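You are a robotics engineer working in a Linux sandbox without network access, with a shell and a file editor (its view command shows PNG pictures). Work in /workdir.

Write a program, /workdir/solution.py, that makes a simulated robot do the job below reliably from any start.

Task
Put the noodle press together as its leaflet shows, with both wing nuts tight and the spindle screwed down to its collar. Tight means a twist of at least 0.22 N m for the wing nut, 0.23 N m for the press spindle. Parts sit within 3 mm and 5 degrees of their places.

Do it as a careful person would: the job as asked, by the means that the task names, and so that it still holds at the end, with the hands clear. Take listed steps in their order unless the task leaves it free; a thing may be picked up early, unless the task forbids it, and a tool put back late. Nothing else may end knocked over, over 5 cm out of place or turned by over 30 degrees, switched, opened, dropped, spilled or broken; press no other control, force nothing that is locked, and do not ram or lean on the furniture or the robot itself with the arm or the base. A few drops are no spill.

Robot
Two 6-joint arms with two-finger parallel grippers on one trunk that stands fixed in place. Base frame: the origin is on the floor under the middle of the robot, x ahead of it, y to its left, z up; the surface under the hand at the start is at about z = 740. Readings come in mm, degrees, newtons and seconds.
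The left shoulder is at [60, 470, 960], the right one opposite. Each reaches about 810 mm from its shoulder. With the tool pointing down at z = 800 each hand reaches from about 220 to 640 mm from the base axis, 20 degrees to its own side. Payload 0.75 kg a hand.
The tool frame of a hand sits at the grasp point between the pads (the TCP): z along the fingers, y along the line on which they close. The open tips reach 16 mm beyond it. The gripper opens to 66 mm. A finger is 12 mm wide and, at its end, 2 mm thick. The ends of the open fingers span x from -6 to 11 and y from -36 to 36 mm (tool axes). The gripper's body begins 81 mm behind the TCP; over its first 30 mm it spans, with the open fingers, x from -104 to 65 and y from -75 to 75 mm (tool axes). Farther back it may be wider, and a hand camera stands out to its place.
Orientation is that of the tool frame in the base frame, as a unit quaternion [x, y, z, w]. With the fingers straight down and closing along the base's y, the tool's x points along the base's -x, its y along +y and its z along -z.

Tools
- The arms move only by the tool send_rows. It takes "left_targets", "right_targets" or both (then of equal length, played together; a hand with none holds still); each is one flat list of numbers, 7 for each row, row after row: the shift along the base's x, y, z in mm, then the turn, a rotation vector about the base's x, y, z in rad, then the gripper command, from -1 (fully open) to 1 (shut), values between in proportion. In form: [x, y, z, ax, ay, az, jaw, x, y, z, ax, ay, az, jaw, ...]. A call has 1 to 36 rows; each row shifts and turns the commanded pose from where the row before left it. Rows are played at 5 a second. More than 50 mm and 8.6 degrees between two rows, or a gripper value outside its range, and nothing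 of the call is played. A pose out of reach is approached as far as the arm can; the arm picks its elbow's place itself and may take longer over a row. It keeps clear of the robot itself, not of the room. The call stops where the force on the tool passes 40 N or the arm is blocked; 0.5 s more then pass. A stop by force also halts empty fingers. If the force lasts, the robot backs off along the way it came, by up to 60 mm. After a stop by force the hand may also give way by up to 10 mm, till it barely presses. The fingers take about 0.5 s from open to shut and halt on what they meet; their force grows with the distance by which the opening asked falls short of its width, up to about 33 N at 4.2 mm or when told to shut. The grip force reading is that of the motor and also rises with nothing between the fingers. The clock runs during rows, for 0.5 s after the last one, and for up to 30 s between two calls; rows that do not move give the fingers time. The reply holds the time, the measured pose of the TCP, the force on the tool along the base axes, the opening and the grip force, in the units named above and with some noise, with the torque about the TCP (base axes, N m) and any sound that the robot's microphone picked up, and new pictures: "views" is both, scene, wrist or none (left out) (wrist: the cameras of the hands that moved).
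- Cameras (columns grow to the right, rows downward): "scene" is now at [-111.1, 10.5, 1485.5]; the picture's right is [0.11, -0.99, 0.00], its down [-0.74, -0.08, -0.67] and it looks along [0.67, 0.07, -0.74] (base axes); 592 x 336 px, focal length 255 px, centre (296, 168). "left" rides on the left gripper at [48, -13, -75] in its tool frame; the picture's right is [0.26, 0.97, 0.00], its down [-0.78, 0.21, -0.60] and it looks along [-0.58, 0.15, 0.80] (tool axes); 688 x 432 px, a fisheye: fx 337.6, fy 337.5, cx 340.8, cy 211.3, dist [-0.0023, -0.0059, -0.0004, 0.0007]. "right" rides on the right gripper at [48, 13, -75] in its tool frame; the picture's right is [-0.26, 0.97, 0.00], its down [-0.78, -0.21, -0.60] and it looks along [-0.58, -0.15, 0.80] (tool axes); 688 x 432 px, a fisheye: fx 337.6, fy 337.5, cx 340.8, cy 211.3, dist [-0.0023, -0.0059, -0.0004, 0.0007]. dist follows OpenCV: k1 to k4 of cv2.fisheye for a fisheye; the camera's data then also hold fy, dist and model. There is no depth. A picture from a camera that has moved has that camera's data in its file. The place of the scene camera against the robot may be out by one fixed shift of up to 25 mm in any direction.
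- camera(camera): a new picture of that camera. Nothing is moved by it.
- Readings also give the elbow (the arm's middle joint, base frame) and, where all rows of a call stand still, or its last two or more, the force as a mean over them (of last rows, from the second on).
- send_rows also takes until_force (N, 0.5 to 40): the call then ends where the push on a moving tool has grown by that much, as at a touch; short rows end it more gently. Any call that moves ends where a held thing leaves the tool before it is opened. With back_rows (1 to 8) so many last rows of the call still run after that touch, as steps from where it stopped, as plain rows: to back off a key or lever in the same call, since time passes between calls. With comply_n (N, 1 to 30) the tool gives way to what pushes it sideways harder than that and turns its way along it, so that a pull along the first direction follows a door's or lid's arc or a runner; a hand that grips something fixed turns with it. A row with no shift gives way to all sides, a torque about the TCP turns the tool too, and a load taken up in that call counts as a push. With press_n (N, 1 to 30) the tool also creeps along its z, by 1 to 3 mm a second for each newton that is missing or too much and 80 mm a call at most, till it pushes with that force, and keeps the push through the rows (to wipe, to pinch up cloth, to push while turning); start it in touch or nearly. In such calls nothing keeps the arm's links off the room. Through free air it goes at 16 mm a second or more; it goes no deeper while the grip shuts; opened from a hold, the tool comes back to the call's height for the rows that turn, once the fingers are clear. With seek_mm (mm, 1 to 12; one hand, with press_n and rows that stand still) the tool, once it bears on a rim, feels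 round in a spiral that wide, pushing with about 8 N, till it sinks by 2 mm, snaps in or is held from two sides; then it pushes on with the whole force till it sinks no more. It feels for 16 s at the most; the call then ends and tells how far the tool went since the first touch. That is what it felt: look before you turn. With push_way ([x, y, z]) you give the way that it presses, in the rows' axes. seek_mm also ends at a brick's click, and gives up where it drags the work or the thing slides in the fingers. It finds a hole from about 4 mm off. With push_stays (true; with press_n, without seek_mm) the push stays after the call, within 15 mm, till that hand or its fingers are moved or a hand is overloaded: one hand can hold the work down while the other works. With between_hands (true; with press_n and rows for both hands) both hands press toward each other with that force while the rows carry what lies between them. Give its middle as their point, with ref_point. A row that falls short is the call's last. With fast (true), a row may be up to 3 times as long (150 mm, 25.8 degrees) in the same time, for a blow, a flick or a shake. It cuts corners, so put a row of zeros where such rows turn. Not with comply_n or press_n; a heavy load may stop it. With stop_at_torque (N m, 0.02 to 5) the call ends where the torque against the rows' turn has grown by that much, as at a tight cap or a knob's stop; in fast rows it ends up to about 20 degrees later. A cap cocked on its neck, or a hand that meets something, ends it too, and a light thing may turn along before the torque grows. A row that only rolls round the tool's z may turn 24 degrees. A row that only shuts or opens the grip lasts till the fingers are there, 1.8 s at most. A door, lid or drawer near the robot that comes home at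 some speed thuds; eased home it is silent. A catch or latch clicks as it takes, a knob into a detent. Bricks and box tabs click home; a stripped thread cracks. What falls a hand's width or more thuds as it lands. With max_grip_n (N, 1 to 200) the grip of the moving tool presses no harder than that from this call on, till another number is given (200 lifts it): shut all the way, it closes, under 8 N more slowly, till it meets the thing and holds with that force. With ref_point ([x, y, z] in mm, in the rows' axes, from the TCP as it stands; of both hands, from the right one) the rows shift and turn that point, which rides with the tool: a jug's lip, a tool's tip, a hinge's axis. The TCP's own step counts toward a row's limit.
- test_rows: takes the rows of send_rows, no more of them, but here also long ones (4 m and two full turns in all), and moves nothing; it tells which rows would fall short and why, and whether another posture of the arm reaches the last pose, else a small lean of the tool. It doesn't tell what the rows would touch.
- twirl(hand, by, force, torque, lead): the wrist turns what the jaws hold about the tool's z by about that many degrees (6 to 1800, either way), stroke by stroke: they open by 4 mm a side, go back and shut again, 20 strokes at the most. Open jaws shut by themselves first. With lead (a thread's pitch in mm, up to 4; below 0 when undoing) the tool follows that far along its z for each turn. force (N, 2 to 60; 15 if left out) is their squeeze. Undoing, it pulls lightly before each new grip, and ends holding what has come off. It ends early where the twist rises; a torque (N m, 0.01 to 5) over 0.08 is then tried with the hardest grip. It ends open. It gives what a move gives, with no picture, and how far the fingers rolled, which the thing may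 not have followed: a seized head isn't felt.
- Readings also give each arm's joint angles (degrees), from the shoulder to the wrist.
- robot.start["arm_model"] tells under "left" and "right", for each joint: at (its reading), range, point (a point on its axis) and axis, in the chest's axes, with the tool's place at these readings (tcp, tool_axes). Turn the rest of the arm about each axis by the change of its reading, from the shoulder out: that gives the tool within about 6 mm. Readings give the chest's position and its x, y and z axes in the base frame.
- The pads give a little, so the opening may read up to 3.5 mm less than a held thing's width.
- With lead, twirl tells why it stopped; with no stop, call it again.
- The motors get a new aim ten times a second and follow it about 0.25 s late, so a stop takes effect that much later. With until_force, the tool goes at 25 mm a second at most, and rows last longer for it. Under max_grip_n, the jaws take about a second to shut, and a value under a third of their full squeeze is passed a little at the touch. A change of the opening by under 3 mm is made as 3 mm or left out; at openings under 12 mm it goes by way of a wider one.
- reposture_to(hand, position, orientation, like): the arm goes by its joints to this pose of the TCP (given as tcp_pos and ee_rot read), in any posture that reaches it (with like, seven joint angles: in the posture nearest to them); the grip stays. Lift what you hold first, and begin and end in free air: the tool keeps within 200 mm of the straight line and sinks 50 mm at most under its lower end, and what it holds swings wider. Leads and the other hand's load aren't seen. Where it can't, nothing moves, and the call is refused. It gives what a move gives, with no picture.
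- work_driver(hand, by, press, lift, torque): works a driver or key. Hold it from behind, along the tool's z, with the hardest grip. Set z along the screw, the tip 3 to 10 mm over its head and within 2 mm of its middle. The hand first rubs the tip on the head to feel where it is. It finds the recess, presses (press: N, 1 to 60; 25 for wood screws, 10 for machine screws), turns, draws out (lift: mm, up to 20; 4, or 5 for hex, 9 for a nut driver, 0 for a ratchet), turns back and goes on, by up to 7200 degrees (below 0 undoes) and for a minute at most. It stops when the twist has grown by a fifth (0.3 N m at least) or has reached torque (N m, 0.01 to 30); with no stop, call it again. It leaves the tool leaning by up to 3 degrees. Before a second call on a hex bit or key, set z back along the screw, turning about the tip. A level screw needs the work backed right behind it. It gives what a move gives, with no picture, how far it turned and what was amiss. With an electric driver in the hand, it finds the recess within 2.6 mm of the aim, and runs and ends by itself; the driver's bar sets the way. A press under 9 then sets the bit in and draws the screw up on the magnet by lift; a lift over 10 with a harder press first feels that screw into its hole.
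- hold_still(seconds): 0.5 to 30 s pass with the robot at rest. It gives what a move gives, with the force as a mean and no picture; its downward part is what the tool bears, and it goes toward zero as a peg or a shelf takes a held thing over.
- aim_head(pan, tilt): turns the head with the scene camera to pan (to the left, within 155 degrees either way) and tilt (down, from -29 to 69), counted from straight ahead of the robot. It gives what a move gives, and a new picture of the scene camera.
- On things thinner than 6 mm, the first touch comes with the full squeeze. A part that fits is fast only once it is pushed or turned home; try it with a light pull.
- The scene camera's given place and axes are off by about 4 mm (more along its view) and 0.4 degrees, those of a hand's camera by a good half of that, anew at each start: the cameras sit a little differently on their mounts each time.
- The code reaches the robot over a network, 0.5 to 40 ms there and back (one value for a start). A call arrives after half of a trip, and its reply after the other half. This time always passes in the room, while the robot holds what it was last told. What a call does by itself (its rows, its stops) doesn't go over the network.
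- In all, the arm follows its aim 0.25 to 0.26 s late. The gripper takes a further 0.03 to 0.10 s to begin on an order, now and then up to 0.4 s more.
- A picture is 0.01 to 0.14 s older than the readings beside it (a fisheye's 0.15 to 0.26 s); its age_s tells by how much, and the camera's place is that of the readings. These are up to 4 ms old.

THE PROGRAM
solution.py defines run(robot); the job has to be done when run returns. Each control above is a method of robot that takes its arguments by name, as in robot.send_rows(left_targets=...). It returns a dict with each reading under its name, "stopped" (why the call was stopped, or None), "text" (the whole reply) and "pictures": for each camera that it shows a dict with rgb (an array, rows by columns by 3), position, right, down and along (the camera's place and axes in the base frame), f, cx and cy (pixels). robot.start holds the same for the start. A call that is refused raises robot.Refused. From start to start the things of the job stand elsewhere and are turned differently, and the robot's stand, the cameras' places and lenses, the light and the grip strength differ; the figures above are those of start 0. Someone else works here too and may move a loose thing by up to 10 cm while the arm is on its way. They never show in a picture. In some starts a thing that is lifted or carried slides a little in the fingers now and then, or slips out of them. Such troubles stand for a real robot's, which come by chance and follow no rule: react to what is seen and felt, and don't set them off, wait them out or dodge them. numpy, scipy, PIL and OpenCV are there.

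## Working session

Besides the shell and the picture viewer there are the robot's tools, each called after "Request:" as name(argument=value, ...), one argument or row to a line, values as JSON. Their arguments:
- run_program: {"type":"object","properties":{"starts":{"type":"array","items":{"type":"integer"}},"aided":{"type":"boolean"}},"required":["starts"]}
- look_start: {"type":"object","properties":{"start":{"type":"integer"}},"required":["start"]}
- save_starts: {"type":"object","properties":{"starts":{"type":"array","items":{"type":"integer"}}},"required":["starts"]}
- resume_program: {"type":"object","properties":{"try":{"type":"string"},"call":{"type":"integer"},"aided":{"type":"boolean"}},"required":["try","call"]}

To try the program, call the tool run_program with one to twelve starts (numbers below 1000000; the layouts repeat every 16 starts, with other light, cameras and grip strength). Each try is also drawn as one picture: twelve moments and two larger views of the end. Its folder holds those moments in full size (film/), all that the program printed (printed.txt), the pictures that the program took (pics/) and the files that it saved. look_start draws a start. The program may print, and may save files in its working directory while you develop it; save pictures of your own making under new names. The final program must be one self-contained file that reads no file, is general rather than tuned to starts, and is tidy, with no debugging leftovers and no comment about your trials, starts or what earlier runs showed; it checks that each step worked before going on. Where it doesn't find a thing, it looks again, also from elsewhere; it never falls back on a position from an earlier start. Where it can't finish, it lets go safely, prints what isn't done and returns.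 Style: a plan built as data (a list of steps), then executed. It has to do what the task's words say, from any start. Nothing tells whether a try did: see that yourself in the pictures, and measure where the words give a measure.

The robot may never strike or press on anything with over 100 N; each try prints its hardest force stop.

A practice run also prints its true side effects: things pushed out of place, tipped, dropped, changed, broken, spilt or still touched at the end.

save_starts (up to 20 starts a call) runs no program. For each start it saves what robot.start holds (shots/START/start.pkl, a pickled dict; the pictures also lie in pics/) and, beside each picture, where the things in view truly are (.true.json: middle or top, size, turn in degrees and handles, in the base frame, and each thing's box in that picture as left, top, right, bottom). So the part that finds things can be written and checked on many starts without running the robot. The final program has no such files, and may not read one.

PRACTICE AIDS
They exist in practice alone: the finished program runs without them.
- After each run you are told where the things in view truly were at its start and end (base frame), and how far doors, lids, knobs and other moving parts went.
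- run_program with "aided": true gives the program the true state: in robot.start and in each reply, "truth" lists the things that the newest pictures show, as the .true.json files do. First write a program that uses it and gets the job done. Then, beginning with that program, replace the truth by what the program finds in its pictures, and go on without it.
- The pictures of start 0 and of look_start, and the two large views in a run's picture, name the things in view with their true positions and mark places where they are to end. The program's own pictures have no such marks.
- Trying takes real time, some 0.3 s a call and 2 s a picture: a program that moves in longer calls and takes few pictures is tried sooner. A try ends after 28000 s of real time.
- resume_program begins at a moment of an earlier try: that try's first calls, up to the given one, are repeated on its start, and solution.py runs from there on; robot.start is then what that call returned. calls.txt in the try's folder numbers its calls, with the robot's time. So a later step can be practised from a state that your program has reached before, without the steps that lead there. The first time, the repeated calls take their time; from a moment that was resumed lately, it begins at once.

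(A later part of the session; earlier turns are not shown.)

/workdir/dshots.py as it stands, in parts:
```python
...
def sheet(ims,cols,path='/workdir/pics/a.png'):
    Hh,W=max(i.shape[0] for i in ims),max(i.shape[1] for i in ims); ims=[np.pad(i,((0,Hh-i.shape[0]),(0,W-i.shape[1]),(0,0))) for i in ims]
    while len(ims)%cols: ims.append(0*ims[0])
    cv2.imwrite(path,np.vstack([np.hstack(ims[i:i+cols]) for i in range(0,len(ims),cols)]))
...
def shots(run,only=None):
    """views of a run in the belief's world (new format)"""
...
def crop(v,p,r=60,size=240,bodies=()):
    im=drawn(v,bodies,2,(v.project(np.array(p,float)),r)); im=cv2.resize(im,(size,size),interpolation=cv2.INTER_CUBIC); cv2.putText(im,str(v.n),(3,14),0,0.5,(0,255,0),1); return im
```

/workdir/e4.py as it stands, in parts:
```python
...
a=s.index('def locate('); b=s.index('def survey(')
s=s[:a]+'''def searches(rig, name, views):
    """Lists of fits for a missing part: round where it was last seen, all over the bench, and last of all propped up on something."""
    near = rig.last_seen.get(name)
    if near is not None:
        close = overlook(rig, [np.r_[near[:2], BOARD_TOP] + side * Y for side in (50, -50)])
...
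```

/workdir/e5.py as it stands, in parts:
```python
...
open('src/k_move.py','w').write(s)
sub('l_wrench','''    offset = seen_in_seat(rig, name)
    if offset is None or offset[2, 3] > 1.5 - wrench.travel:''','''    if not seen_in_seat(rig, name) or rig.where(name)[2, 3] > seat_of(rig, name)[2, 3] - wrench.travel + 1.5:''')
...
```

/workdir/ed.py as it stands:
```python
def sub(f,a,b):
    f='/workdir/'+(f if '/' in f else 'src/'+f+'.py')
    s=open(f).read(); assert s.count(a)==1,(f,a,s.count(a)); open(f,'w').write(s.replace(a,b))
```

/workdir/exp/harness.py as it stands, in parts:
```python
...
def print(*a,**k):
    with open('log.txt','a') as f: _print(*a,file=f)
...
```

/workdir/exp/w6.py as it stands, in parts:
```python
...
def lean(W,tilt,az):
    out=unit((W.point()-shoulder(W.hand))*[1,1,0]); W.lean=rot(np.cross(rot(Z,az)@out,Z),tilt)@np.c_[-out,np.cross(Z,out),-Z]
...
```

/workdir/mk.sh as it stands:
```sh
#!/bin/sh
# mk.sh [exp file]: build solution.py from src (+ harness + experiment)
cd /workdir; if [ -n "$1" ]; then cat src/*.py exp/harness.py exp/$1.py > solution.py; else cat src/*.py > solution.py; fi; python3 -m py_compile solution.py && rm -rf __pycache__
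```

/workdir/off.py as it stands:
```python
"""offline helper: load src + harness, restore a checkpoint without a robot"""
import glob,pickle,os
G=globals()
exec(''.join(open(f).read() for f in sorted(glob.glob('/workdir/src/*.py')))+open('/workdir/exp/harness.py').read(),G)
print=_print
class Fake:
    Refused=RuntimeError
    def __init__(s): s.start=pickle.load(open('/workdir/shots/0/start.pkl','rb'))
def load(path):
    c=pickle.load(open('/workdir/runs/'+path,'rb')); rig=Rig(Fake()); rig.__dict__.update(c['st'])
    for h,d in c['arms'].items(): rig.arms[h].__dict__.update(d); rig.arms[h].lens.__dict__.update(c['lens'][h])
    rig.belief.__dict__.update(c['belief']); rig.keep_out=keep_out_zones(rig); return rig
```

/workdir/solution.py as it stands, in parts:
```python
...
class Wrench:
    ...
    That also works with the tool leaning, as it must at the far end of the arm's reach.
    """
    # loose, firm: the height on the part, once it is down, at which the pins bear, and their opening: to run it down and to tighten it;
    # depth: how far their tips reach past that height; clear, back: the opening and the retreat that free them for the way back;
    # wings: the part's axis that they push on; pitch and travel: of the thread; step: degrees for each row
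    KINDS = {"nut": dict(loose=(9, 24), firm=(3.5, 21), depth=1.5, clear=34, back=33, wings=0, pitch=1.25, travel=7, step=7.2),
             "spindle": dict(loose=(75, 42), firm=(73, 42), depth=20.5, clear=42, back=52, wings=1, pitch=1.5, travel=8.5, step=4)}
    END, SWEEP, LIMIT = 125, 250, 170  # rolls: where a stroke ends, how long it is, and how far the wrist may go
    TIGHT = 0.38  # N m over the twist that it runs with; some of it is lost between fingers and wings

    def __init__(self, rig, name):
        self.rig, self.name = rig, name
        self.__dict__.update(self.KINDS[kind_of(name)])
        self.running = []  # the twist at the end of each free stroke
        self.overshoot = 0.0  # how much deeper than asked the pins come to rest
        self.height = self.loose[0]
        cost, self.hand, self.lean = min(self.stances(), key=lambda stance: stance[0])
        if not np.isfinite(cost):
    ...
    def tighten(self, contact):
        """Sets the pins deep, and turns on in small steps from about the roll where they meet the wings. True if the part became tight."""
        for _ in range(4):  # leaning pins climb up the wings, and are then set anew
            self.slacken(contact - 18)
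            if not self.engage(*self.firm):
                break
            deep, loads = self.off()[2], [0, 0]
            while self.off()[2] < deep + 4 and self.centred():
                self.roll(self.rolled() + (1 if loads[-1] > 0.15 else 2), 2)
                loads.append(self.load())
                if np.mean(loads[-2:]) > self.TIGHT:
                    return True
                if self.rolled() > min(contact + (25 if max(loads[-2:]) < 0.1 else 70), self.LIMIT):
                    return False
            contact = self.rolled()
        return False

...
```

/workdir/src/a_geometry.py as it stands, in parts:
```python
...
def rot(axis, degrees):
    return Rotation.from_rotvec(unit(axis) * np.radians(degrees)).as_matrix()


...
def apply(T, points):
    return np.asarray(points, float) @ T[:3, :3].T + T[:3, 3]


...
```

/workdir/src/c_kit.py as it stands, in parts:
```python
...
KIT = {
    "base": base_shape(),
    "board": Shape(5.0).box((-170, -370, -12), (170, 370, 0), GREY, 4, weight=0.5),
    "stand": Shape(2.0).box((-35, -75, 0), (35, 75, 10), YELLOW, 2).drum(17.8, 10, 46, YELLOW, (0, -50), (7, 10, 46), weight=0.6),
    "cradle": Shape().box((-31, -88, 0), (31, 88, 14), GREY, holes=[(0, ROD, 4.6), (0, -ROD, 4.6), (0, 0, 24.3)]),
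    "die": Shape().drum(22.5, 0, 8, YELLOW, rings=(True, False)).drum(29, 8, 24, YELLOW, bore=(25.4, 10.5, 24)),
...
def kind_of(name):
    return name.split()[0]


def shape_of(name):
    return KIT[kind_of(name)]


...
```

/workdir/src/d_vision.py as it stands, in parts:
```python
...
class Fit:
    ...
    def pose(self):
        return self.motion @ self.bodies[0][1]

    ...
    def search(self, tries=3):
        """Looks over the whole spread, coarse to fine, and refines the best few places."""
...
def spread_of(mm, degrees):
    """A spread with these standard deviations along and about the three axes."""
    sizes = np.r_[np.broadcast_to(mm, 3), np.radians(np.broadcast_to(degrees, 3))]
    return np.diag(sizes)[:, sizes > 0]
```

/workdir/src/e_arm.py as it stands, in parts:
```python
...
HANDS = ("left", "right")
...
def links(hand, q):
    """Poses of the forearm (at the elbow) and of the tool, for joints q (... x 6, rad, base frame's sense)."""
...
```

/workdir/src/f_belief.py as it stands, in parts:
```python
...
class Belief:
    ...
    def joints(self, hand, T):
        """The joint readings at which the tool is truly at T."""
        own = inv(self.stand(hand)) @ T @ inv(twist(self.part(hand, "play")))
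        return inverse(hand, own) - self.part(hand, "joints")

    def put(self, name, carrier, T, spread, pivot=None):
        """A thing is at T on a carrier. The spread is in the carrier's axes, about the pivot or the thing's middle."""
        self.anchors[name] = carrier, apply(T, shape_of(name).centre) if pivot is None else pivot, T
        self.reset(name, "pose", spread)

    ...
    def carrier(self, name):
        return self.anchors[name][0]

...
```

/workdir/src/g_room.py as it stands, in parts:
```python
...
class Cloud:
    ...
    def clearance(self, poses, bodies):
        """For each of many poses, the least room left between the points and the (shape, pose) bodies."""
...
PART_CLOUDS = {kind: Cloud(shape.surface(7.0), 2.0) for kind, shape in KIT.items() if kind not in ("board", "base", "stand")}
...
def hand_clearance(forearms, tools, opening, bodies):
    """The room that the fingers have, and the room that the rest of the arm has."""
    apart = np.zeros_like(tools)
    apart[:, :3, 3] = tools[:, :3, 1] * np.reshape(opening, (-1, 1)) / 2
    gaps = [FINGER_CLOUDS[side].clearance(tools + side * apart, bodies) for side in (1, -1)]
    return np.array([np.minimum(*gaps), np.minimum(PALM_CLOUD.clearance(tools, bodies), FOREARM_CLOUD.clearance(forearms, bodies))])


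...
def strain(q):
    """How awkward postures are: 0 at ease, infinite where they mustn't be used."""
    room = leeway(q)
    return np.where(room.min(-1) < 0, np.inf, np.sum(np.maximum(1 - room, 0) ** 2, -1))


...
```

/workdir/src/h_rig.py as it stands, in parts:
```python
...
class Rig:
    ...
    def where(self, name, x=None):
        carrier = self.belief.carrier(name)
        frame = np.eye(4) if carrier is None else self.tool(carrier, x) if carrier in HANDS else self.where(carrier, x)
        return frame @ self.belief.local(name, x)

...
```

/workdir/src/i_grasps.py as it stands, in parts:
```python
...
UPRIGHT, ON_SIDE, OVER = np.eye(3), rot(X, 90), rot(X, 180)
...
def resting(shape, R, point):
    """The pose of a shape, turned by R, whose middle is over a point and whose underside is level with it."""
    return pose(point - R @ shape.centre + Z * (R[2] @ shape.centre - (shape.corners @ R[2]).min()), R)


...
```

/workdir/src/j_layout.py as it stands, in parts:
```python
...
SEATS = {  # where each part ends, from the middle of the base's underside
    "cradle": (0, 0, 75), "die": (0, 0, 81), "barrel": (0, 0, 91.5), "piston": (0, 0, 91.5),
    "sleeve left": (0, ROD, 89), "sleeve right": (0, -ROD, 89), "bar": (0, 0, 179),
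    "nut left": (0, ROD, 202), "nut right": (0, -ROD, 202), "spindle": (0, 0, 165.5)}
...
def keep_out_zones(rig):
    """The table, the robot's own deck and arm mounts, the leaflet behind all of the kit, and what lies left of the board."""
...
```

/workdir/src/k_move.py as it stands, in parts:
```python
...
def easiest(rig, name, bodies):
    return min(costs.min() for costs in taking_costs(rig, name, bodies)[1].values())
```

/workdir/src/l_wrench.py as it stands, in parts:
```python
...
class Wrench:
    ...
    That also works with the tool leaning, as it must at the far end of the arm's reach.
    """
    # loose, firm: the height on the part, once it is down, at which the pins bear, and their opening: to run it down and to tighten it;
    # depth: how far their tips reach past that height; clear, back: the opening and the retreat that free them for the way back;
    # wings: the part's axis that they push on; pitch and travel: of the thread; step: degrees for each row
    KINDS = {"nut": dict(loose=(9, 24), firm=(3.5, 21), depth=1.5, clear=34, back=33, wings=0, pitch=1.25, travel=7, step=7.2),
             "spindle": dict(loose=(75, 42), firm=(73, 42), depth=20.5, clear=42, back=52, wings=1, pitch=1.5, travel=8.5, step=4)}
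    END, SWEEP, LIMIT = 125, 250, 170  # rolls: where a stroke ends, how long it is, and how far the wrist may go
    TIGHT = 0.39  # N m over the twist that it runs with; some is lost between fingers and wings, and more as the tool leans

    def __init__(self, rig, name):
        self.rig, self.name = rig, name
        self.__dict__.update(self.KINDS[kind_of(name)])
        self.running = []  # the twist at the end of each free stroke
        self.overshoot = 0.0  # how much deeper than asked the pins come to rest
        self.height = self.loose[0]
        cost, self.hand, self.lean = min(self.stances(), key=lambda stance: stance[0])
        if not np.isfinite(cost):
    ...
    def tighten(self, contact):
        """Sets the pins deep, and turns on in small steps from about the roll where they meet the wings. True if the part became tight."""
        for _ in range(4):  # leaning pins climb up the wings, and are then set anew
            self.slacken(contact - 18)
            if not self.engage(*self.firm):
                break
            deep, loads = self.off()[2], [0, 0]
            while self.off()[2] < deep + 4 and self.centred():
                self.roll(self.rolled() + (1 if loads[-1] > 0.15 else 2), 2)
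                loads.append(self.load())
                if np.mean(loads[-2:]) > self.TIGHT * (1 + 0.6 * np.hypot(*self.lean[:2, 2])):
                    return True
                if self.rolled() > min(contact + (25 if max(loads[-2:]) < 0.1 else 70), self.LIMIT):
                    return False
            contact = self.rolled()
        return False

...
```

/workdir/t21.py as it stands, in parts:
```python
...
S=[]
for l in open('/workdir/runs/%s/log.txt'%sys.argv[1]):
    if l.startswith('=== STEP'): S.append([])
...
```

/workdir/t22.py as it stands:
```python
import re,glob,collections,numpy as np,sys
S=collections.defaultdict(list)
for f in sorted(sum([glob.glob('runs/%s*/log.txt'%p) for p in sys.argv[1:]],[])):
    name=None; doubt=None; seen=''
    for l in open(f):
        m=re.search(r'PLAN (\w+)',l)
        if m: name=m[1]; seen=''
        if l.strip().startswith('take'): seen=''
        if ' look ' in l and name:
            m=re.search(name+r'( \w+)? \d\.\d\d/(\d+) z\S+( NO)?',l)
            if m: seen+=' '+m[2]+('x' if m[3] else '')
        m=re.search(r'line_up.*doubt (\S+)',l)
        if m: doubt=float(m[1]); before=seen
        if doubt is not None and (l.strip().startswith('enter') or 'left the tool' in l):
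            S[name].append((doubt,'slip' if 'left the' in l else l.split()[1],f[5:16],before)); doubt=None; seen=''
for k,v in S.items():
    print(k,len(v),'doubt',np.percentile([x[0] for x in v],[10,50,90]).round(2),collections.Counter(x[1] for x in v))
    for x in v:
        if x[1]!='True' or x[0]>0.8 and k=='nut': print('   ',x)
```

```bash
cd /workdir && python3 wr3.py 049; python3 t22.py 049
```

```text
049_start74 
  10: S-1.,y82 Ar8||||||||||||| 3@31(z6,-5)! F(z0,d2,w21) {15..30 rise@27 max 0.53@29 d3 z1 w23} S-8.9,y57 Ar8|
  10: Ar24| F(z4,d1,w21) {-41..1 rise@- max 0.24@-5 d2 z6 w21}| 3@30(z2,-6)! F(z2,d3,w22) {13..31 rise@28 max 0.58@31 d4 z3 w19} Ar8|
  10: Ar24| F(z1,d0,w20) {-51..-9 rise@- max 0.22@-9 d3 z4 w22}| 3@8(z1,-5)! F(z3,d1,w21) {-8..25 rise@6 max 0.59@25 d1 z3 w23} Ar8|
  10: Ar8| F(z3,d1,w21) {-41..1 rise@- max 0.20@1 d2 z3 w22}| 3@19(z2,-9)! F(z-0,d1,w21) {3..26 rise@14 max 0.53@26 d2 z1 w23} Ar8|
  10: Ar24| F(z2,d1,w22) {-31..9 rise@- max 0.20@-13 d5 z7 w17} F(z3,d3,w21) {-7..29 rise@12 max 0.52@29 d5 z6 w20} Ar8|
  10: Ar24| F(z2,d1,w20) {-51..-9 rise@- max 0.17@-11 d2 z3 w21}| 2@10(z0,-2)! F(z3,d1,w21) {-6..17 rise@7 max 0.59@17 d1 z3 w23} Ar8|
  10: Ar24| F(z2,d0,w21) {-36..27 rise@10 max 0.56@27 d5 z6 w24} Ar8|
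  10: Ar8| F(z1,d1,w21) {-61..-19 rise@- max 0.16@-39 d1 z3 w21}| 2@28(z1,-3)! F(z1,d1,w20) {12..28 rise@27 max 0.56@27 d2 z-0 w22}
nut 2 doubt [1.05 1.05 1.05] Counter({'False': 1, 'True': 1})
    (1.05, 'False', '049_start74', ' 113 9x 8x 10 10x')
    (1.05, 'True', '049_start74', ' 101 7x 7x 8x 10')
```

```bash
cd /workdir && python3 - <<'E'
from ed import sub
sub('l_wrench','''    TIGHT = 0.38  # N m over the twist that it runs with; some of it is lost between fingers and wings
''','''    TIGHT = 0.39  # N m over the twist that it runs with; some is lost between fingers and wings, and more as the tool leans
''')
sub('l_wrench','> self.TIGHT:','> self.TIGHT * (1 + 0.6 * np.hypot(*self.lean[:2, 2])):')
import dshots,re,numpy as np
ims=[]
for run in ['049_start74']:
    ns=[int(m[1]) for l in open('/workdir/runs/%s/log.txt'%run) for m in [re.search(r'#(\d+) look left.*nut \w+ \S+/\d+ z\S+ .*at\[.* 9[789]\d\]',l)] if m][:4]
    V=dshots.shots(run,ns)
    for n in ns:
        v=V[n]; T=max((T for k,T in v.things.items() if k.startswith('nut')),key=lambda T:T[2,3]); p=dshots.apply(T,10*dshots.Z)
        print(run,n,np.linalg.norm(p-v.pose[:3,3]).round())
        ims.append(dshots.crop(v,p,70,240,[(dshots.KIT['nut'],T)]))
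dshots.sheet(ims,4)
E
grep -n "blockers\|margin" src/d_vision.py | cut -c1-170
```

```text
049_start74 337 273.0
049_start74 339 275.0
049_start74 341 274.0
049_start74 343 272.0
34:        self.blockers = []  # (shape, pose, margin) of robot parts in the picture
103:        for shape, T, *margin in bodies:
104:            t, c = shape.cast(apply(inv(T), self.pose[:3, 3]), rays @ T[:3, :3], *margin)
127:        seen = view.cast(solid + view.blockers, unit(s[:, :3] - eye))[0] > depth - 0.3
218:            shown = view.inside(uv) & (depth < view.cast([*self.others, *view.blockers], rays)[0])
```

View /workdir/pics/a.png

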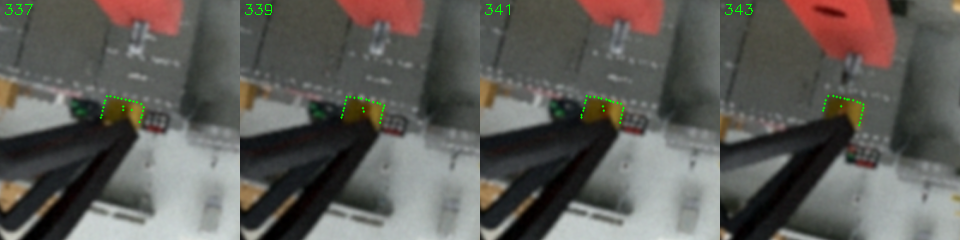

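```bash
cd /workdir && python3 - <<'E'
from ed import sub
sub('h_rig','''        shape = shape_of(name)

        def frame(x):''','''        shape = shape_of(name)
        needed = 25 if name in ("base", "board") else 6 if self.belief.carrier(name) == other_of(view.owner) else 10

        def frame(x):'''.replace("self.belief.carrier(name) == other_of(view.owner)","self.belief.carrier(name) in set(HANDS) - {view.owner}"))
sub('h_rig','fit.support > (25 if name in ("base", "board") else 10) and','fit.support > needed and')
E
cat t12.py | head -30; sed -n 1,184p src/b_shapes.py | grep -n "def \|self\.\(inner\|corners\|centre\|radius\|samples\) *=" | cut -c1-150
cat > t23.py <<'E'
from off import *
import sys
run,name,lie=sys.argv[1:4]
k=3+list(SEATS).index(name)
rig=load('%s/cp_%02d.pkl'%(run,k)); B=rig.where('board'); sh=shape_of(name); rng=np.random.default_rng(0)
print(run,name,lie,B[:2,3].round())
R0={'up':UPRIGHT,'side':ON_SIDE,'over':OVER}[lie]
g=np.meshgrid(np.arange(0,360,20),np.arange(0,76,12),np.arange(0,360,30)); az,ti,ro=(a.ravel() for a in g)
RS=Rotation.from_euler('ZYZ',np.c_[az,180-ti,ro],degrees=True).as_matrix()
for x in (185,155,125,95):
    row=''
    for y in range(240,-241,-40):
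        p=apply(B,np.array([x,y,0 if x<170 else -12.])); T=resting(sh,rot(Z,rng.uniform(0,360))@R0,p); rig.belief.put(name,None,T,spread_of(1,1)); rig.keep_out=keep_out_zones(rig)
        bodies=rig.keep_out+rig.bodies([name])
        if PART_CLOUDS[kind_of(name)].clearance(T[None],rig.bodies([name,'board']))[0]<-2: row+=' '; continue
        if np.isfinite(easiest(rig,name,bodies)): row+='.'; continue
        top=np.r_[p[:2],apply(T,sh.corners)[:,2].max()]
        tools=np.array([pose(top,R)@pose((-3.5,0,-16.3)) for R in RS]); n=0
        for h in HANDS:
            q=rig.belief.joints(h,tools); q=q[np.isfinite(strain(q))]
            if len(q): n+=(hand_clearance(*rig.belief.links(h,q),1,bodies).min(0)>0).sum()
        row+='X' if n==0 else 'd' if n<10 else 'D'
    print('%4d'%x,row)
E
(python3 t23.py 043_start77 die up; python3 t23.py 040_start55 "sleeve right" side;  python3 t23.py 040_start55 "nut left" side) > d1.txt 2>&1 & (python3 t23.py 040_start32 piston side; python3 t23.py 040_start32 "sleeve right" side; python3 t23.py 040_start52 "sleeve right" side) > d2.txt 2>&1; wait; paste d1.txt d2.txt | expand -t 48
```

```text
from off import *
import resource
for run,cp,name,n in [('041_start57','d06','piston',394),('041_start59','d06','piston',305),('041_start50','d07','sleeve left',418)]:
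    rig=load('%s/cp_%s.pkl'%(run,cp)); S=[s for s in pickle.load(open('runs/%s/shots.pkl'%run,'rb')) if s['n']<=n and name in s['things']][-1]
    lay(rig,name,S['things'][name]); print(run,name,ps(rig.where(name),rig.where('board')),rig.where(name)[:3,2],apply(inv(rig.where('board')),rig.middle(name)),[(t['centre'],t['tilt'],t['yaw']) for t in S['truth'] if NAMES.get(t['name'])==kind_of(name)])
    try: plan_carry(rig,name)
    except Setback as e: print(e)
    for label,b in (('no leaflet',rig.keep_out[:2]+rig.bodies([name])),('board only',rig.keep_out[:1]+[(KIT['board'],rig.where('board'))])):
        print(label,{h:c.min() for h,c in taking_costs(rig,name,b)[1].items()})
    print(resource.getrusage(0).ru_maxrss/1000)
8:def cylinder_span(o, d, centre, radius, z0, z1):
22:def planes_span(o, d, normals, offsets):
33:    def __init__(self, spacing=1.0):
35:        self.samples = np.zeros((0, 15))  # point, tangent, length, radius, two face normals, weight
37:        self.corners = np.zeros((0, 3))
39:    def _add(self, points, tangents, length, radius=0, faces=(0,) * 6, weight=1.0):
43:        self.samples = np.vstack([self.samples, block])
45:    def line(self, a, b, radius=0, faces=(0,) * 6, margin=0.6, **how):
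54:    def ring(self, centre, z, radius, **how):
61:    def _solid(self, kind, data, holes, colour, corners):
63:        self.corners = np.vstack([self.corners, corners])
64:        self.centre = (self.corners.min(0) + self.corners.max(0)) / 2
65:        self.radius = np.linalg.norm(self.corners - self.centre, axis=1).max()
69:    def drum(self, radius, z0, z1, colour, centre=(0, 0), bore=None, rings=(True, True), **how):
84:    def box(self, low, high, colour, rounding=0, holes=(), **how):
106:    def hull(self, points, colour):
111:    def cast(self, o, d, grow=0.0):
131:    def distance(self, points, hollow=False):
147:    def inner(self):
152:    def surface(self, reach):
169:    def edges_from(self, eye):
043_start77 die up [507.  90.]                  040_start32 piston side [452.  39.]
    easiest die 0.2                                 easiest piston 0.6 
    easiest die 0.2                                 easiest piston 1.4 
    easiest die 0.2                                 easiest piston 1.7 
    easiest die 0.2                                 easiest piston 4.0 (5s)
    easiest die 0.9                                 easiest piston 2.5 (4s)
    easiest die 1.5                                 easiest piston 4.7 (3s)
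    easiest die 3.8                                 easiest piston 0.8 
    easiest die inf                                 easiest piston 5.5 (4s)
    easiest die inf                                 easiest piston 2.6 
    easiest die inf                                 easiest piston 2.4 
    easiest die inf                                 easiest piston 1.4 
    easiest die 6.4                                 easiest piston inf 
    easiest die 5.9 (4s)                            easiest piston 1.7 
 185 .......XXXX..                               185 ...........D.
    easiest die 0.2                                 easiest piston 1.2 
    easiest die 0.1                                 easiest piston 0.5 
    easiest die 0.1                                 easiest piston 1.4 
    easiest die 0.1                                 easiest piston 0.8 
    easiest die 0.2                                 easiest piston 0.4 
    easiest die 0.4                                 easiest piston 4.0 (6s)
    easiest die 1.6                                 easiest piston 4.2 (6s)
    easiest die 4.5                                 easiest piston 2.4 (5s)
    easiest die inf                                 easiest piston 5.2 (6s)
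    easiest die inf                                 easiest piston 2.7 (4s)
    easiest die inf                                 easiest piston 3.1 
    easiest die inf                                 easiest piston 3.5 (4s)
    easiest die 5.0 (4s)                            easiest piston 2.4 (6s)
 155 ........XXXX.                               155 .............
    easiest die 0.1                                 easiest piston 0.6 
    easiest die 0.1                                 easiest piston 0.7 
    easiest die 0.1                                 easiest piston 0.5 
    easiest die 0.1                                 easiest piston 0.5 
    easiest die 0.4                                 easiest piston 0.8 
    easiest die 1.1                                 easiest piston 2.4 (7s)
    easiest die 1.5                                 easiest piston 2.0 
    easiest die 3.3 (3s)                            easiest piston 2.7 (7s)
    easiest die inf                                 easiest piston 2.0 
    easiest die 4.3                                 easiest piston 1.7 
    easiest die 5.5                                 easiest piston 2.3 (6s)
 125 ........X..                                 125 ...........  
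    easiest die 0.1                                 easiest piston 0.6 
    easiest die 0.1                                 easiest piston 0.2 
    easiest die 0.1                                 easiest piston 0.7 
    easiest die 0.1                                 easiest piston 0.4 
    easiest die 1.0                                 easiest piston 0.9 
    easiest die 1.3                                 easiest piston 0.9 
    easiest die 2.9 (8s)                            easiest piston 4.6 (8s)
    easiest die 3.9 (7s)                            easiest piston inf (13s)
    easiest die 4.8 (5s)                            easiest piston 3.7 (8s)
    easiest die 2.8 (4s)                            easiest piston 1.3 
  95 ..........                                   95 .......D..   
040_start55 sleeve right side [497.  -8.]       040_start32 sleeve right side [452.  39.]
    easiest sleeve right inf (4s)                   easiest sleeve right inf (6s)
    easiest sleeve right inf (5s)                   easiest sleeve right inf (7s)
    easiest sleeve right inf (5s)                   easiest sleeve right inf (6s)
    easiest sleeve right inf                        easiest sleeve right inf (6s)
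    easiest sleeve right inf                        easiest sleeve right inf (6s)
    easiest sleeve right inf                        easiest sleeve right inf (3s)
    easiest sleeve right inf                        easiest sleeve right inf (6s)
    easiest sleeve right inf                        easiest sleeve right inf (6s)
    easiest sleeve right inf (3s)                   easiest sleeve right inf (3s)
    easiest sleeve right inf (7s)                   easiest sleeve right inf (6s)
    easiest sleeve right inf (8s)                   easiest sleeve right inf (7s)
    easiest sleeve right inf (4s)                   easiest sleeve right inf (6s)
    easiest sleeve right inf (7s)                   easiest sleeve right inf (9s)
 185 DDDDXXXXXDDDD                               185 DDDDDDDXDDDDD
    easiest sleeve right 2.5 (5s)                   easiest sleeve right 2.6 (7s)
    easiest sleeve right 1.1                        easiest sleeve right 1.2 
    easiest sleeve right 1.2                        easiest sleeve right 1.2 
    easiest sleeve right 4.8 (3s)                   easiest sleeve right 3.5 (8s)
    easiest sleeve right 2.6 (5s)                   easiest sleeve right 2.3 (6s)
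    easiest sleeve right inf (4s)                   easiest sleeve right 4.6 (8s)
    easiest sleeve right inf (4s)                   easiest sleeve right inf (6s)
    easiest sleeve right 3.4 (7s)                   easiest sleeve right 2.5 (7s)
    easiest sleeve right 3.1 (8s)                   easiest sleeve right 5.9 (6s)
    easiest sleeve right 1.7                        easiest sleeve right 4.1 (7s)
 155 .....dX   ...                                  easiest sleeve right 3.4 (6s)
    easiest sleeve right 2.0                        easiest sleeve right 3.1 (5s)
    easiest sleeve right 2.7 (6s)                   easiest sleeve right 1.3 
    easiest sleeve right 1.2                     155 ......D......
    easiest sleeve right 1.3                        easiest sleeve right 1.2 
    easiest sleeve right 4.2 (7s)                   easiest sleeve right 1.3 
    easiest sleeve right inf (6s)                   easiest sleeve right 1.2 
    easiest sleeve right inf (7s)                   easiest sleeve right 1.3 
    easiest sleeve right inf (8s)                   easiest sleeve right 1.5 
    easiest sleeve right 3.5 (7s)                   easiest sleeve right 4.3 (8s)
    easiest sleeve right 3.0 (8s)                   easiest sleeve right 4.0 (9s)
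 125 .....dXd. .                                    easiest sleeve right inf (10s)
    easiest sleeve right 1.0                        easiest sleeve right 2.7 (8s)
    easiest sleeve right 0.8                        easiest sleeve right 1.8 
    easiest sleeve right 2.0                        easiest sleeve right 1.4 
    easiest sleeve right 1.1                     125 .......D...  
    easiest sleeve right 3.7 (7s)                   easiest sleeve right 1.0 
  95 ....     .                                     easiest sleeve right 0.8 
040_start55 nut left side [497.  -8.]               easiest sleeve right 1.2 
    easiest nut left 5.4                            easiest sleeve right 1.1 
    easiest nut left 6.7                            easiest sleeve right 3.1 (11s)
    easiest nut left 3.6                          95 ....     .   
    easiest nut left 4.9                        040_start52 sleeve right side [403.  42.]
    easiest nut left inf                            easiest sleeve right 4.9 (6s)
    easiest nut left inf                            easiest sleeve right inf (5s)
    easiest nut left inf                            easiest sleeve right inf (5s)
    easiest nut left inf                            easiest sleeve right 5.3 (5s)
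    easiest nut left 4.9                            easiest sleeve right inf (5s)
    easiest nut left 5.9                            easiest sleeve right inf (6s)
    easiest nut left 6.8                            easiest sleeve right inf (7s)
    easiest nut left 1.6                            easiest sleeve right inf (5s)
    easiest nut left 5.9                            easiest sleeve right inf (5s)
 185 ....XXXX.....                                  easiest sleeve right inf (6s)
    easiest nut left 1.8                            easiest sleeve right inf (5s)
    easiest nut left 1.0                            easiest sleeve right inf (7s)
    easiest nut left 2.1                         185 . DD.DDDDDDDD
    easiest nut left 2.0                            easiest sleeve right 1.2 
    easiest nut left 7.2                            easiest sleeve right 3.1 (6s)
    easiest nut left inf                            easiest sleeve right 3.6 (9s)
    easiest nut left inf                            easiest sleeve right 1.8 
    easiest nut left inf                            easiest sleeve right 2.6 (8s)
    easiest nut left 2.5                            easiest sleeve right 3.4 (8s)
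    easiest nut left 1.9                            easiest sleeve right 3.5 (8s)
    easiest nut left 2.3                            easiest sleeve right 1.9 
    easiest nut left 2.2                            easiest sleeve right 1.4 
    easiest nut left 2.6                            easiest sleeve right 1.4 
 155 .....XXd.....                               155    ..........
    easiest nut left 1.5                            easiest sleeve right 4.1 (7s)
    easiest nut left 2.1                            easiest sleeve right 1.2 
    easiest nut left 1.1                            easiest sleeve right 1.4 
    easiest nut left 1.5                            easiest sleeve right 3.5 (10s)
    easiest nut left 2.4                            easiest sleeve right 3.5 (10s)
    easiest nut left inf                            easiest sleeve right inf (13s)
    easiest nut left inf                            easiest sleeve right 1.9 
    easiest nut left inf                            easiest sleeve right 1.4 
    easiest nut left 4.5                            easiest sleeve right 1.7 
    easiest nut left 2.0                         125   .....D...  
    easiest nut left 1.9                            easiest sleeve right 1.2 
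 125 .....ddd...                                    easiest sleeve right 1.3 
    easiest nut left 1.6                          95    .     .   
    easiest nut left 0.9                        
    easiest nut left 1.8                        
    easiest nut left 1.0                        
    easiest nut left inf                        
    easiest nut left inf                        
    easiest nut left inf                        
    easiest nut left inf                        
    easiest nut left 4.6                        
    easiest nut left 3.9                        
  95 ....DdXD..                                 
```

```bash
cd /workdir && sed -i 's/^print=_print$/import os\nif os.environ.get("V"): print=_print\nelse:\n    _quiet=lambda *a,**k: None if a and isinstance(a[0],str) and a[0].startswith("   ") and not a[0].strip() else _print(*a,**k)\n    print=_quiet/' off.py && ./mk.sh full
```

```text
(no output)
```

Request:
run_program(
  starts=[86,93,87,94,82,89],
  aided=true,
)

```text
start 86: the program ran to its end; ended at 2749 s after 1014 calls; force stops 0; side effects: none; picture: runs/050_start86/film.png
truly, at the start (base frame, mm): cradle plate middle [392.0, 190.0, 759.0], turned -90.0 degrees; noodle die middle [638.0, 237.0, 764.0], turned 146.0 degrees; press barrel middle [524.0, 344.0, 777.0], turned 110.0 degrees; piston middle [562.0, 265.0, 781.0], turned -90.0 degrees; spacer sleeve middle [577.0, -257.0, 807.0], turned -90.0 degrees; spacer sleeve middle [577.0, -307.0, 807.0], turned -90.0 degrees; cross bar middle [482.0, 190.0, 760.0], turned -90.0 degrees; press spindle middle [577.0, -365.0, 803.0], turned 0.0 degrees; press base middle [507.0, -60.0, 857.0], turned -90.0 degrees
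truly, at the end (base frame, mm): cradle plate middle [506.0, -61.0, 834.0], turned -90.0 degrees; noodle die middle [507.0, -62.0, 845.0], turned 11.0 degrees; press barrel middle [508.0, -62.0, 881.0], turned 125.0 degrees; piston middle [509.0, -62.0, 872.0], turned -45.0 degrees; spacer sleeve middle [507.0, 10.0, 886.0], turned -61.0 degrees; spacer sleeve middle [506.0, -130.0, 886.0], turned -130.0 degrees; cross bar middle [506.0, -60.0, 939.0], turned -90.0 degrees; wing nut middle [507.0, -130.0, 958.0], turned 117.0 degrees; wing nut middle [507.0, 10.0, 958.0], turned 106.0 degrees; press spindle middle [506.0, -60.0, 950.0], turned 46.0 degrees; drying stand middle [576.0, -316.0, 775.0], turned -90.0 degrees
 [10 #444 the nut left has slid in the fingers]
sim s by step 0:21 1:385 2:0 3:106 4:158 5:113 6:111 7:119 8:131 9:114 10:605 11:436 12:444
real 3613 s, cpu 259, calls 1014, 483 MB

start 93: the program ran to its end; ended at 2755 s after 1059 calls; force stops 0; side effects: none; picture: runs/050_start93/film.png
truly, at the start (base frame, mm): cradle plate middle [392.0, 340.0, 759.0], turned -90.0 degrees; noodle die middle [617.0, 261.0, 764.0], turned -11.0 degrees; press barrel middle [583.0, 398.0, 789.0], turned 29.0 degrees; piston middle [509.0, 497.0, 769.0], turned 48.0 degrees; spacer sleeve middle [577.0, -107.0, 807.0], turned -90.0 degrees; spacer sleeve middle [577.0, -157.0, 807.0], turned -90.0 degrees; cross bar middle [482.0, 340.0, 760.0], turned -90.0 degrees; wing nut middle [629.0, -276.0, 761.0], turned -154.0 degrees; wing nut middle [348.0, -55.0, 761.0], turned -55.0 degrees; press spindle middle [577.0, -215.0, 803.0], turned 0.0 degrees; press base middle [507.0, 90.0, 857.0], turned -90.0 degrees; noodle press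 board middle [507.0, 90.0, 746.0], turned -90.0 degrees; drying stand middle [577.0, -165.0, 775.0], turned -90.0 degrees
truly, at the end (base frame, mm): cradle plate middle [506.0, 90.0, 834.0], turned 90.0 degrees; noodle die middle [504.0, 92.0, 845.0], turned -81.0 degrees; press barrel middle [506.0, 91.0, 881.0], turned -149.0 degrees; piston middle [505.0, 90.0, 872.0], turned -55.0 degrees; spacer sleeve middle [508.0, 160.0, 886.0], turned -121.0 degrees; spacer sleeve middle [507.0, 20.0, 886.0], turned 17.0 degrees; cross bar middle [507.0, 91.0, 939.0], turned -89.0 degrees; wing nut middle [507.0, 20.0, 958.0], turned 80.0 degrees; wing nut middle [507.0, 160.0, 958.0], turned 95.0 degrees; press spindle middle [507.0, 91.0, 950.0], turned 50.0 degrees
sim s by step 0:23 1:191 2:0 3:132 4:105 5:131 6:187 7:175 8:141 9:96 10:375 11:722 12:473
real 3709 s, cpu 240, calls 1059, 493 MB

start 87: the program ran to its end; ended at 699 s after 257 calls; force stops 0; side effects: none; picture: runs/050_start87/film.png
truly, at the start (base frame, mm): cradle plate middle [392.0, 240.0, 759.0], turned -90.0 degrees; noodle die middle [584.0, 144.0, 764.0], turned 167.0 degrees; press barrel middle [617.0, 234.0, 789.0], turned -153.0 degrees; piston middle [548.0, 274.0, 781.0], turned -177.0 degrees; spacer sleeve middle [577.0, -207.0, 807.0], turned -90.0 degrees; spacer sleeve middle [577.0, -257.0, 807.0], turned -90.0 degrees; cross bar middle [477.0, 216.0, 760.0], turned 82.0 degrees; wing nut middle [478.0, -284.0, 761.0], turned 25.0 degrees; press spindle middle [577.0, -315.0, 803.0], turned 0.0 degrees; press base middle [507.0, -10.0, 857.0], turned -90.0 degrees; noodle press board middle [507.0, -10.0, 746.0], turned -90.0 degrees
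truly, at the end (base frame, mm): cradle plate middle [405.0, -138.0, 759.0], turned -96.0 degrees; noodle die middle [584.0, 144.0, 764.0], turned 167.0 degrees; press barrel middle [617.0, 234.0, 789.0], turned -153.0 degrees; piston middle [548.0, 274.0, 781.0], turned -177.0 degrees; spacer sleeve middle [577.0, -207.0, 807.0], turned -90.0 degrees; spacer sleeve middle [577.0, -257.0, 807.0], turned -90.0 degrees; cross bar middle [477.0, 216.0, 760.0], turned 82.0 degrees; wing nut middle [481.0, -282.0, 760.0], turned 25.0 degrees; press spindle middle [577.0, -315.0, 803.0], turned 0.0 degrees
 [3 #168 the cradle can't be fitted as it is held now]
 [3 #227 the right arm was stopped on its way]
FAILED at step 3
sim s by step 0:21 1:120 2:0 3:540
real 1091 s, cpu 154, calls 257, 374 MB

start 94: the program ran to its end; ended at 2464 s after 984 calls; force stops 0; side effects: none; picture: runs/050_start94/film.png
truly, at the start (base frame, mm): cradle plate middle [385.0, 322.0, 759.0], turned -85.0 degrees; noodle die middle [326.0, 77.0, 760.0], turned -17.0 degrees; press barrel middle [531.0, 398.0, 777.0], turned -179.0 degrees; piston middle [622.0, 334.0, 781.0], turned 162.0 degrees; spacer sleeve middle [577.0, -207.0, 807.0], turned -90.0 degrees; spacer sleeve middle [577.0, -257.0, 807.0], turned -90.0 degrees; cross bar middle [554.0, 266.0, 760.0], turned 81.0 degrees; wing nut middle [460.0, -389.0, 750.0], turned 97.0 degrees; wing nut middle [399.0, -45.0, 761.0], turned -86.0 degrees; press spindle middle [577.0, -315.0, 803.0], turned 0.0 degrees; press base middle [507.0, -10.0, 857.0], turned -90.0 degrees; noodle press board middle [507.0, -10.0, 746.0], turned -90.0 degrees; folded staff t-shirt middle [507.0, 781.0, 769.0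], turned -89.0 degrees; folded staff t-shirt middle [501.0, 775.0, 750.0], turned -91.0 degrees; drying stand middle [577.0, -265.0, 775.0], turned -90.0 degrees
truly, at the end (base frame, mm): cradle plate middle [507.0, -11.0, 834.0], turned 90.0 degrees; noodle die middle [508.0, -12.0, 845.0], turned 133.0 degrees; press barrel middle [508.0, -11.0, 881.0], turned -119.0 degrees; spacer sleeve middle [507.0, 60.0, 886.0], turned -75.0 degrees; spacer sleeve middle [506.0, -80.0, 886.0], turned 30.0 degrees; cross bar middle [507.0, -10.0, 939.0], turned 89.0 degrees; wing nut middle [506.0, -80.0, 958.0], turned 97.0 degrees; wing nut middle [507.0, 60.0, 958.0], turned -24.0 degrees; press spindle middle [507.0, -10.0, 950.0], turned 44.0 degrees; drying stand middle [577.0, -266.0, 775.0], turned -90.0 degrees
 [9 #285 the bar is not where it was]
sim s by step 0:22 1:56 2:0 3:142 4:100 5:111 6:162 7:127 8:140 9:138 10:530 11:405 12:519
real 3507 s, cpu 173, calls 984, 305 MB

start 82: the program ran to its end; ended at 2272 s after 868 calls; force stops 0; side effects: none; picture: runs/050_start82/film.png
truly, at the start (base frame, mm): cradle plate middle [342.0, 290.0, 759.0], turned -90.0 degrees; noodle die middle [578.0, 184.0, 764.0], turned 144.0 degrees; press barrel middle [572.0, 295.0, 789.0], turned -90.0 degrees; piston middle [512.0, 365.0, 781.0], turned -90.0 degrees; spacer sleeve middle [527.0, -157.0, 807.0], turned -90.0 degrees; spacer sleeve middle [527.0, -207.0, 807.0], turned -90.0 degrees; cross bar middle [432.0, 290.0, 760.0], turned -90.0 degrees; wing nut middle [589.0, -24.0, 760.0], turned -71.0 degrees; wing nut middle [292.0, -44.0, 760.0], turned 84.0 degrees; press spindle middle [527.0, -265.0, 803.0], turned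 0.0 degrees; press base middle [457.0, 40.0, 857.0], turned -90.0 degrees; noodle press board middle [457.0, 40.0, 746.0], turned -90.0 degrees; drying stand middle [527.0, -215.0, 775.0], turned -90.0 degrees; staff t-shirt middle [624.0, 573.0, 784.0], its own corners (two of the hem, then the upper outer ends) [[530.0, 564.0, 744.0], [634.0, 592.0, 742.0], [543.0, 443.0, 752.0], [554.0, 632.0, 741.0]], the middle of its top edge [735.0, 540.0, 745.0], 12% lying open
truly, at the end (base frame, mm): cradle plate middle [457.0, 40.0, 834.0], turned 90.0 degrees; noodle die middle [457.0, 39.0, 845.0], turned 130.0 degrees; press barrel middle [456.0, 40.0, 881.0], turned -75.0 degrees; piston middle [455.0, 40.0, 872.0], turned 105.0 degrees; spacer sleeve middle [457.0, 110.0, 886.0], turned -61.0 degrees; spacer sleeve middle [457.0, -30.0, 886.0], turned 8.0 degrees; cross bar middle [456.0, 40.0, 939.0], turned -90.0 degrees; wing nut middle [457.0, 110.0, 958.0], turned -22.0 degrees; wing nut middle [457.0, -30.0, 958.0], turned 168.0 degrees; press spindle middle [456.0, 40.0, 950.0], turned 90.0 degrees; drying stand middle [526.0, -216.0, 775.0], turned -90.0 degrees; staff t-shirt middle [624.0, 573.0, 784.0], its own corners (two of the hem, then the upper outer ends) [[530.0, 564.0, 744.0], [634.0, 592.0, 742.0], [543.0, 443.0, 752.0], [554.0, 632.0, 741.0]], the middle of its top edge [735.0, 540.0, 745.0], 12% lying open
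 [9 #274 the bar has slipped out of the fingers]
sim s by step 0:18 1:95 2:0 3:140 4:90 5:103 6:97 7:131 8:128 9:185 10:457 11:363 12:461
real 3246 s, cpu 217, calls 868, 367 MB

start 89: the program ran to its end; ended at 2178 s after 845 calls; force stops 0; side effects: none; picture: runs/050_start89/film.png
truly, at the start (base frame, mm): cradle plate middle [342.0, 190.0, 759.0], turned -90.0 degrees; noodle die middle [572.0, -161.0, 764.0], turned -166.0 degrees; press barrel middle [572.0, 195.0, 789.0], turned -90.0 degrees; piston middle [495.0, 200.0, 781.0], turned 9.0 degrees; spacer sleeve middle [527.0, -257.0, 807.0], turned -90.0 degrees; spacer sleeve middle [527.0, -307.0, 807.0], turned -90.0 degrees; cross bar middle [432.0, 190.0, 760.0], turned -90.0 degrees; wing nut middle [298.0, 60.0, 761.0], turned -7.0 degrees; wing nut middle [363.0, -236.0, 761.0], turned 85.0 degrees; press spindle middle [527.0, -365.0, 803.0], turned 0.0 degrees; press base middle [457.0, -60.0, 857.0], turned -90.0 degrees; noodle press board middle [457.0, -60.0, 746.0], turned -90.0 degrees; drying stand middle [527.0, -315.0, 775.0], turned -90.0 degrees
truly, at the end (base frame, mm): cradle plate middle [456.0, -60.0, 834.0], turned -90.0 degrees; noodle die middle [456.0, -59.0, 845.0], turned -137.0 degrees; press barrel middle [454.0, -60.0, 881.0], turned -138.0 degrees; piston middle [455.0, -59.0, 872.0], turned 79.0 degrees; spacer sleeve middle [457.0, 10.0, 886.0], turned 16.0 degrees; spacer sleeve middle [456.0, -130.0, 886.0], turned 26.0 degrees; cross bar middle [457.0, -60.0, 939.0], turned -90.0 degrees; wing nut middle [457.0, 10.0, 958.0], turned 80.0 degrees; wing nut middle [457.0, -130.0, 958.0], turned 69.0 degrees; press spindle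 middle [457.0, -60.0, 950.0], turned 45.0 degrees; drying stand middle [524.0, -316.0, 775.0], turned -89.0 degrees; staff t-shirt middle [624.0, 472.0, 784.0], its own corners (two of the hem, then the upper outer ends) [[530.0, 464.0, 744.0], [634.0, 491.0, 742.0], [543.0, 343.0, 752.0], [554.0, 532.0, 741.0]], the middle of its top edge [735.0, 440.0, 745.0], 12% lying open; folded staff t-shirt middle [457.0, 731.0, 769.0], turned -89.0 degrees; folded staff t-shirt middle [452.0, 725.0, 750.0], turned -91.0 degrees
sim s by step 0:19 1:119 2:0 3:102 4:95 5:123 6:204 7:111 8:117 9:98 10:393 11:362 12:424
real 3133 s, cpu 200, calls 845, 372 MB
```

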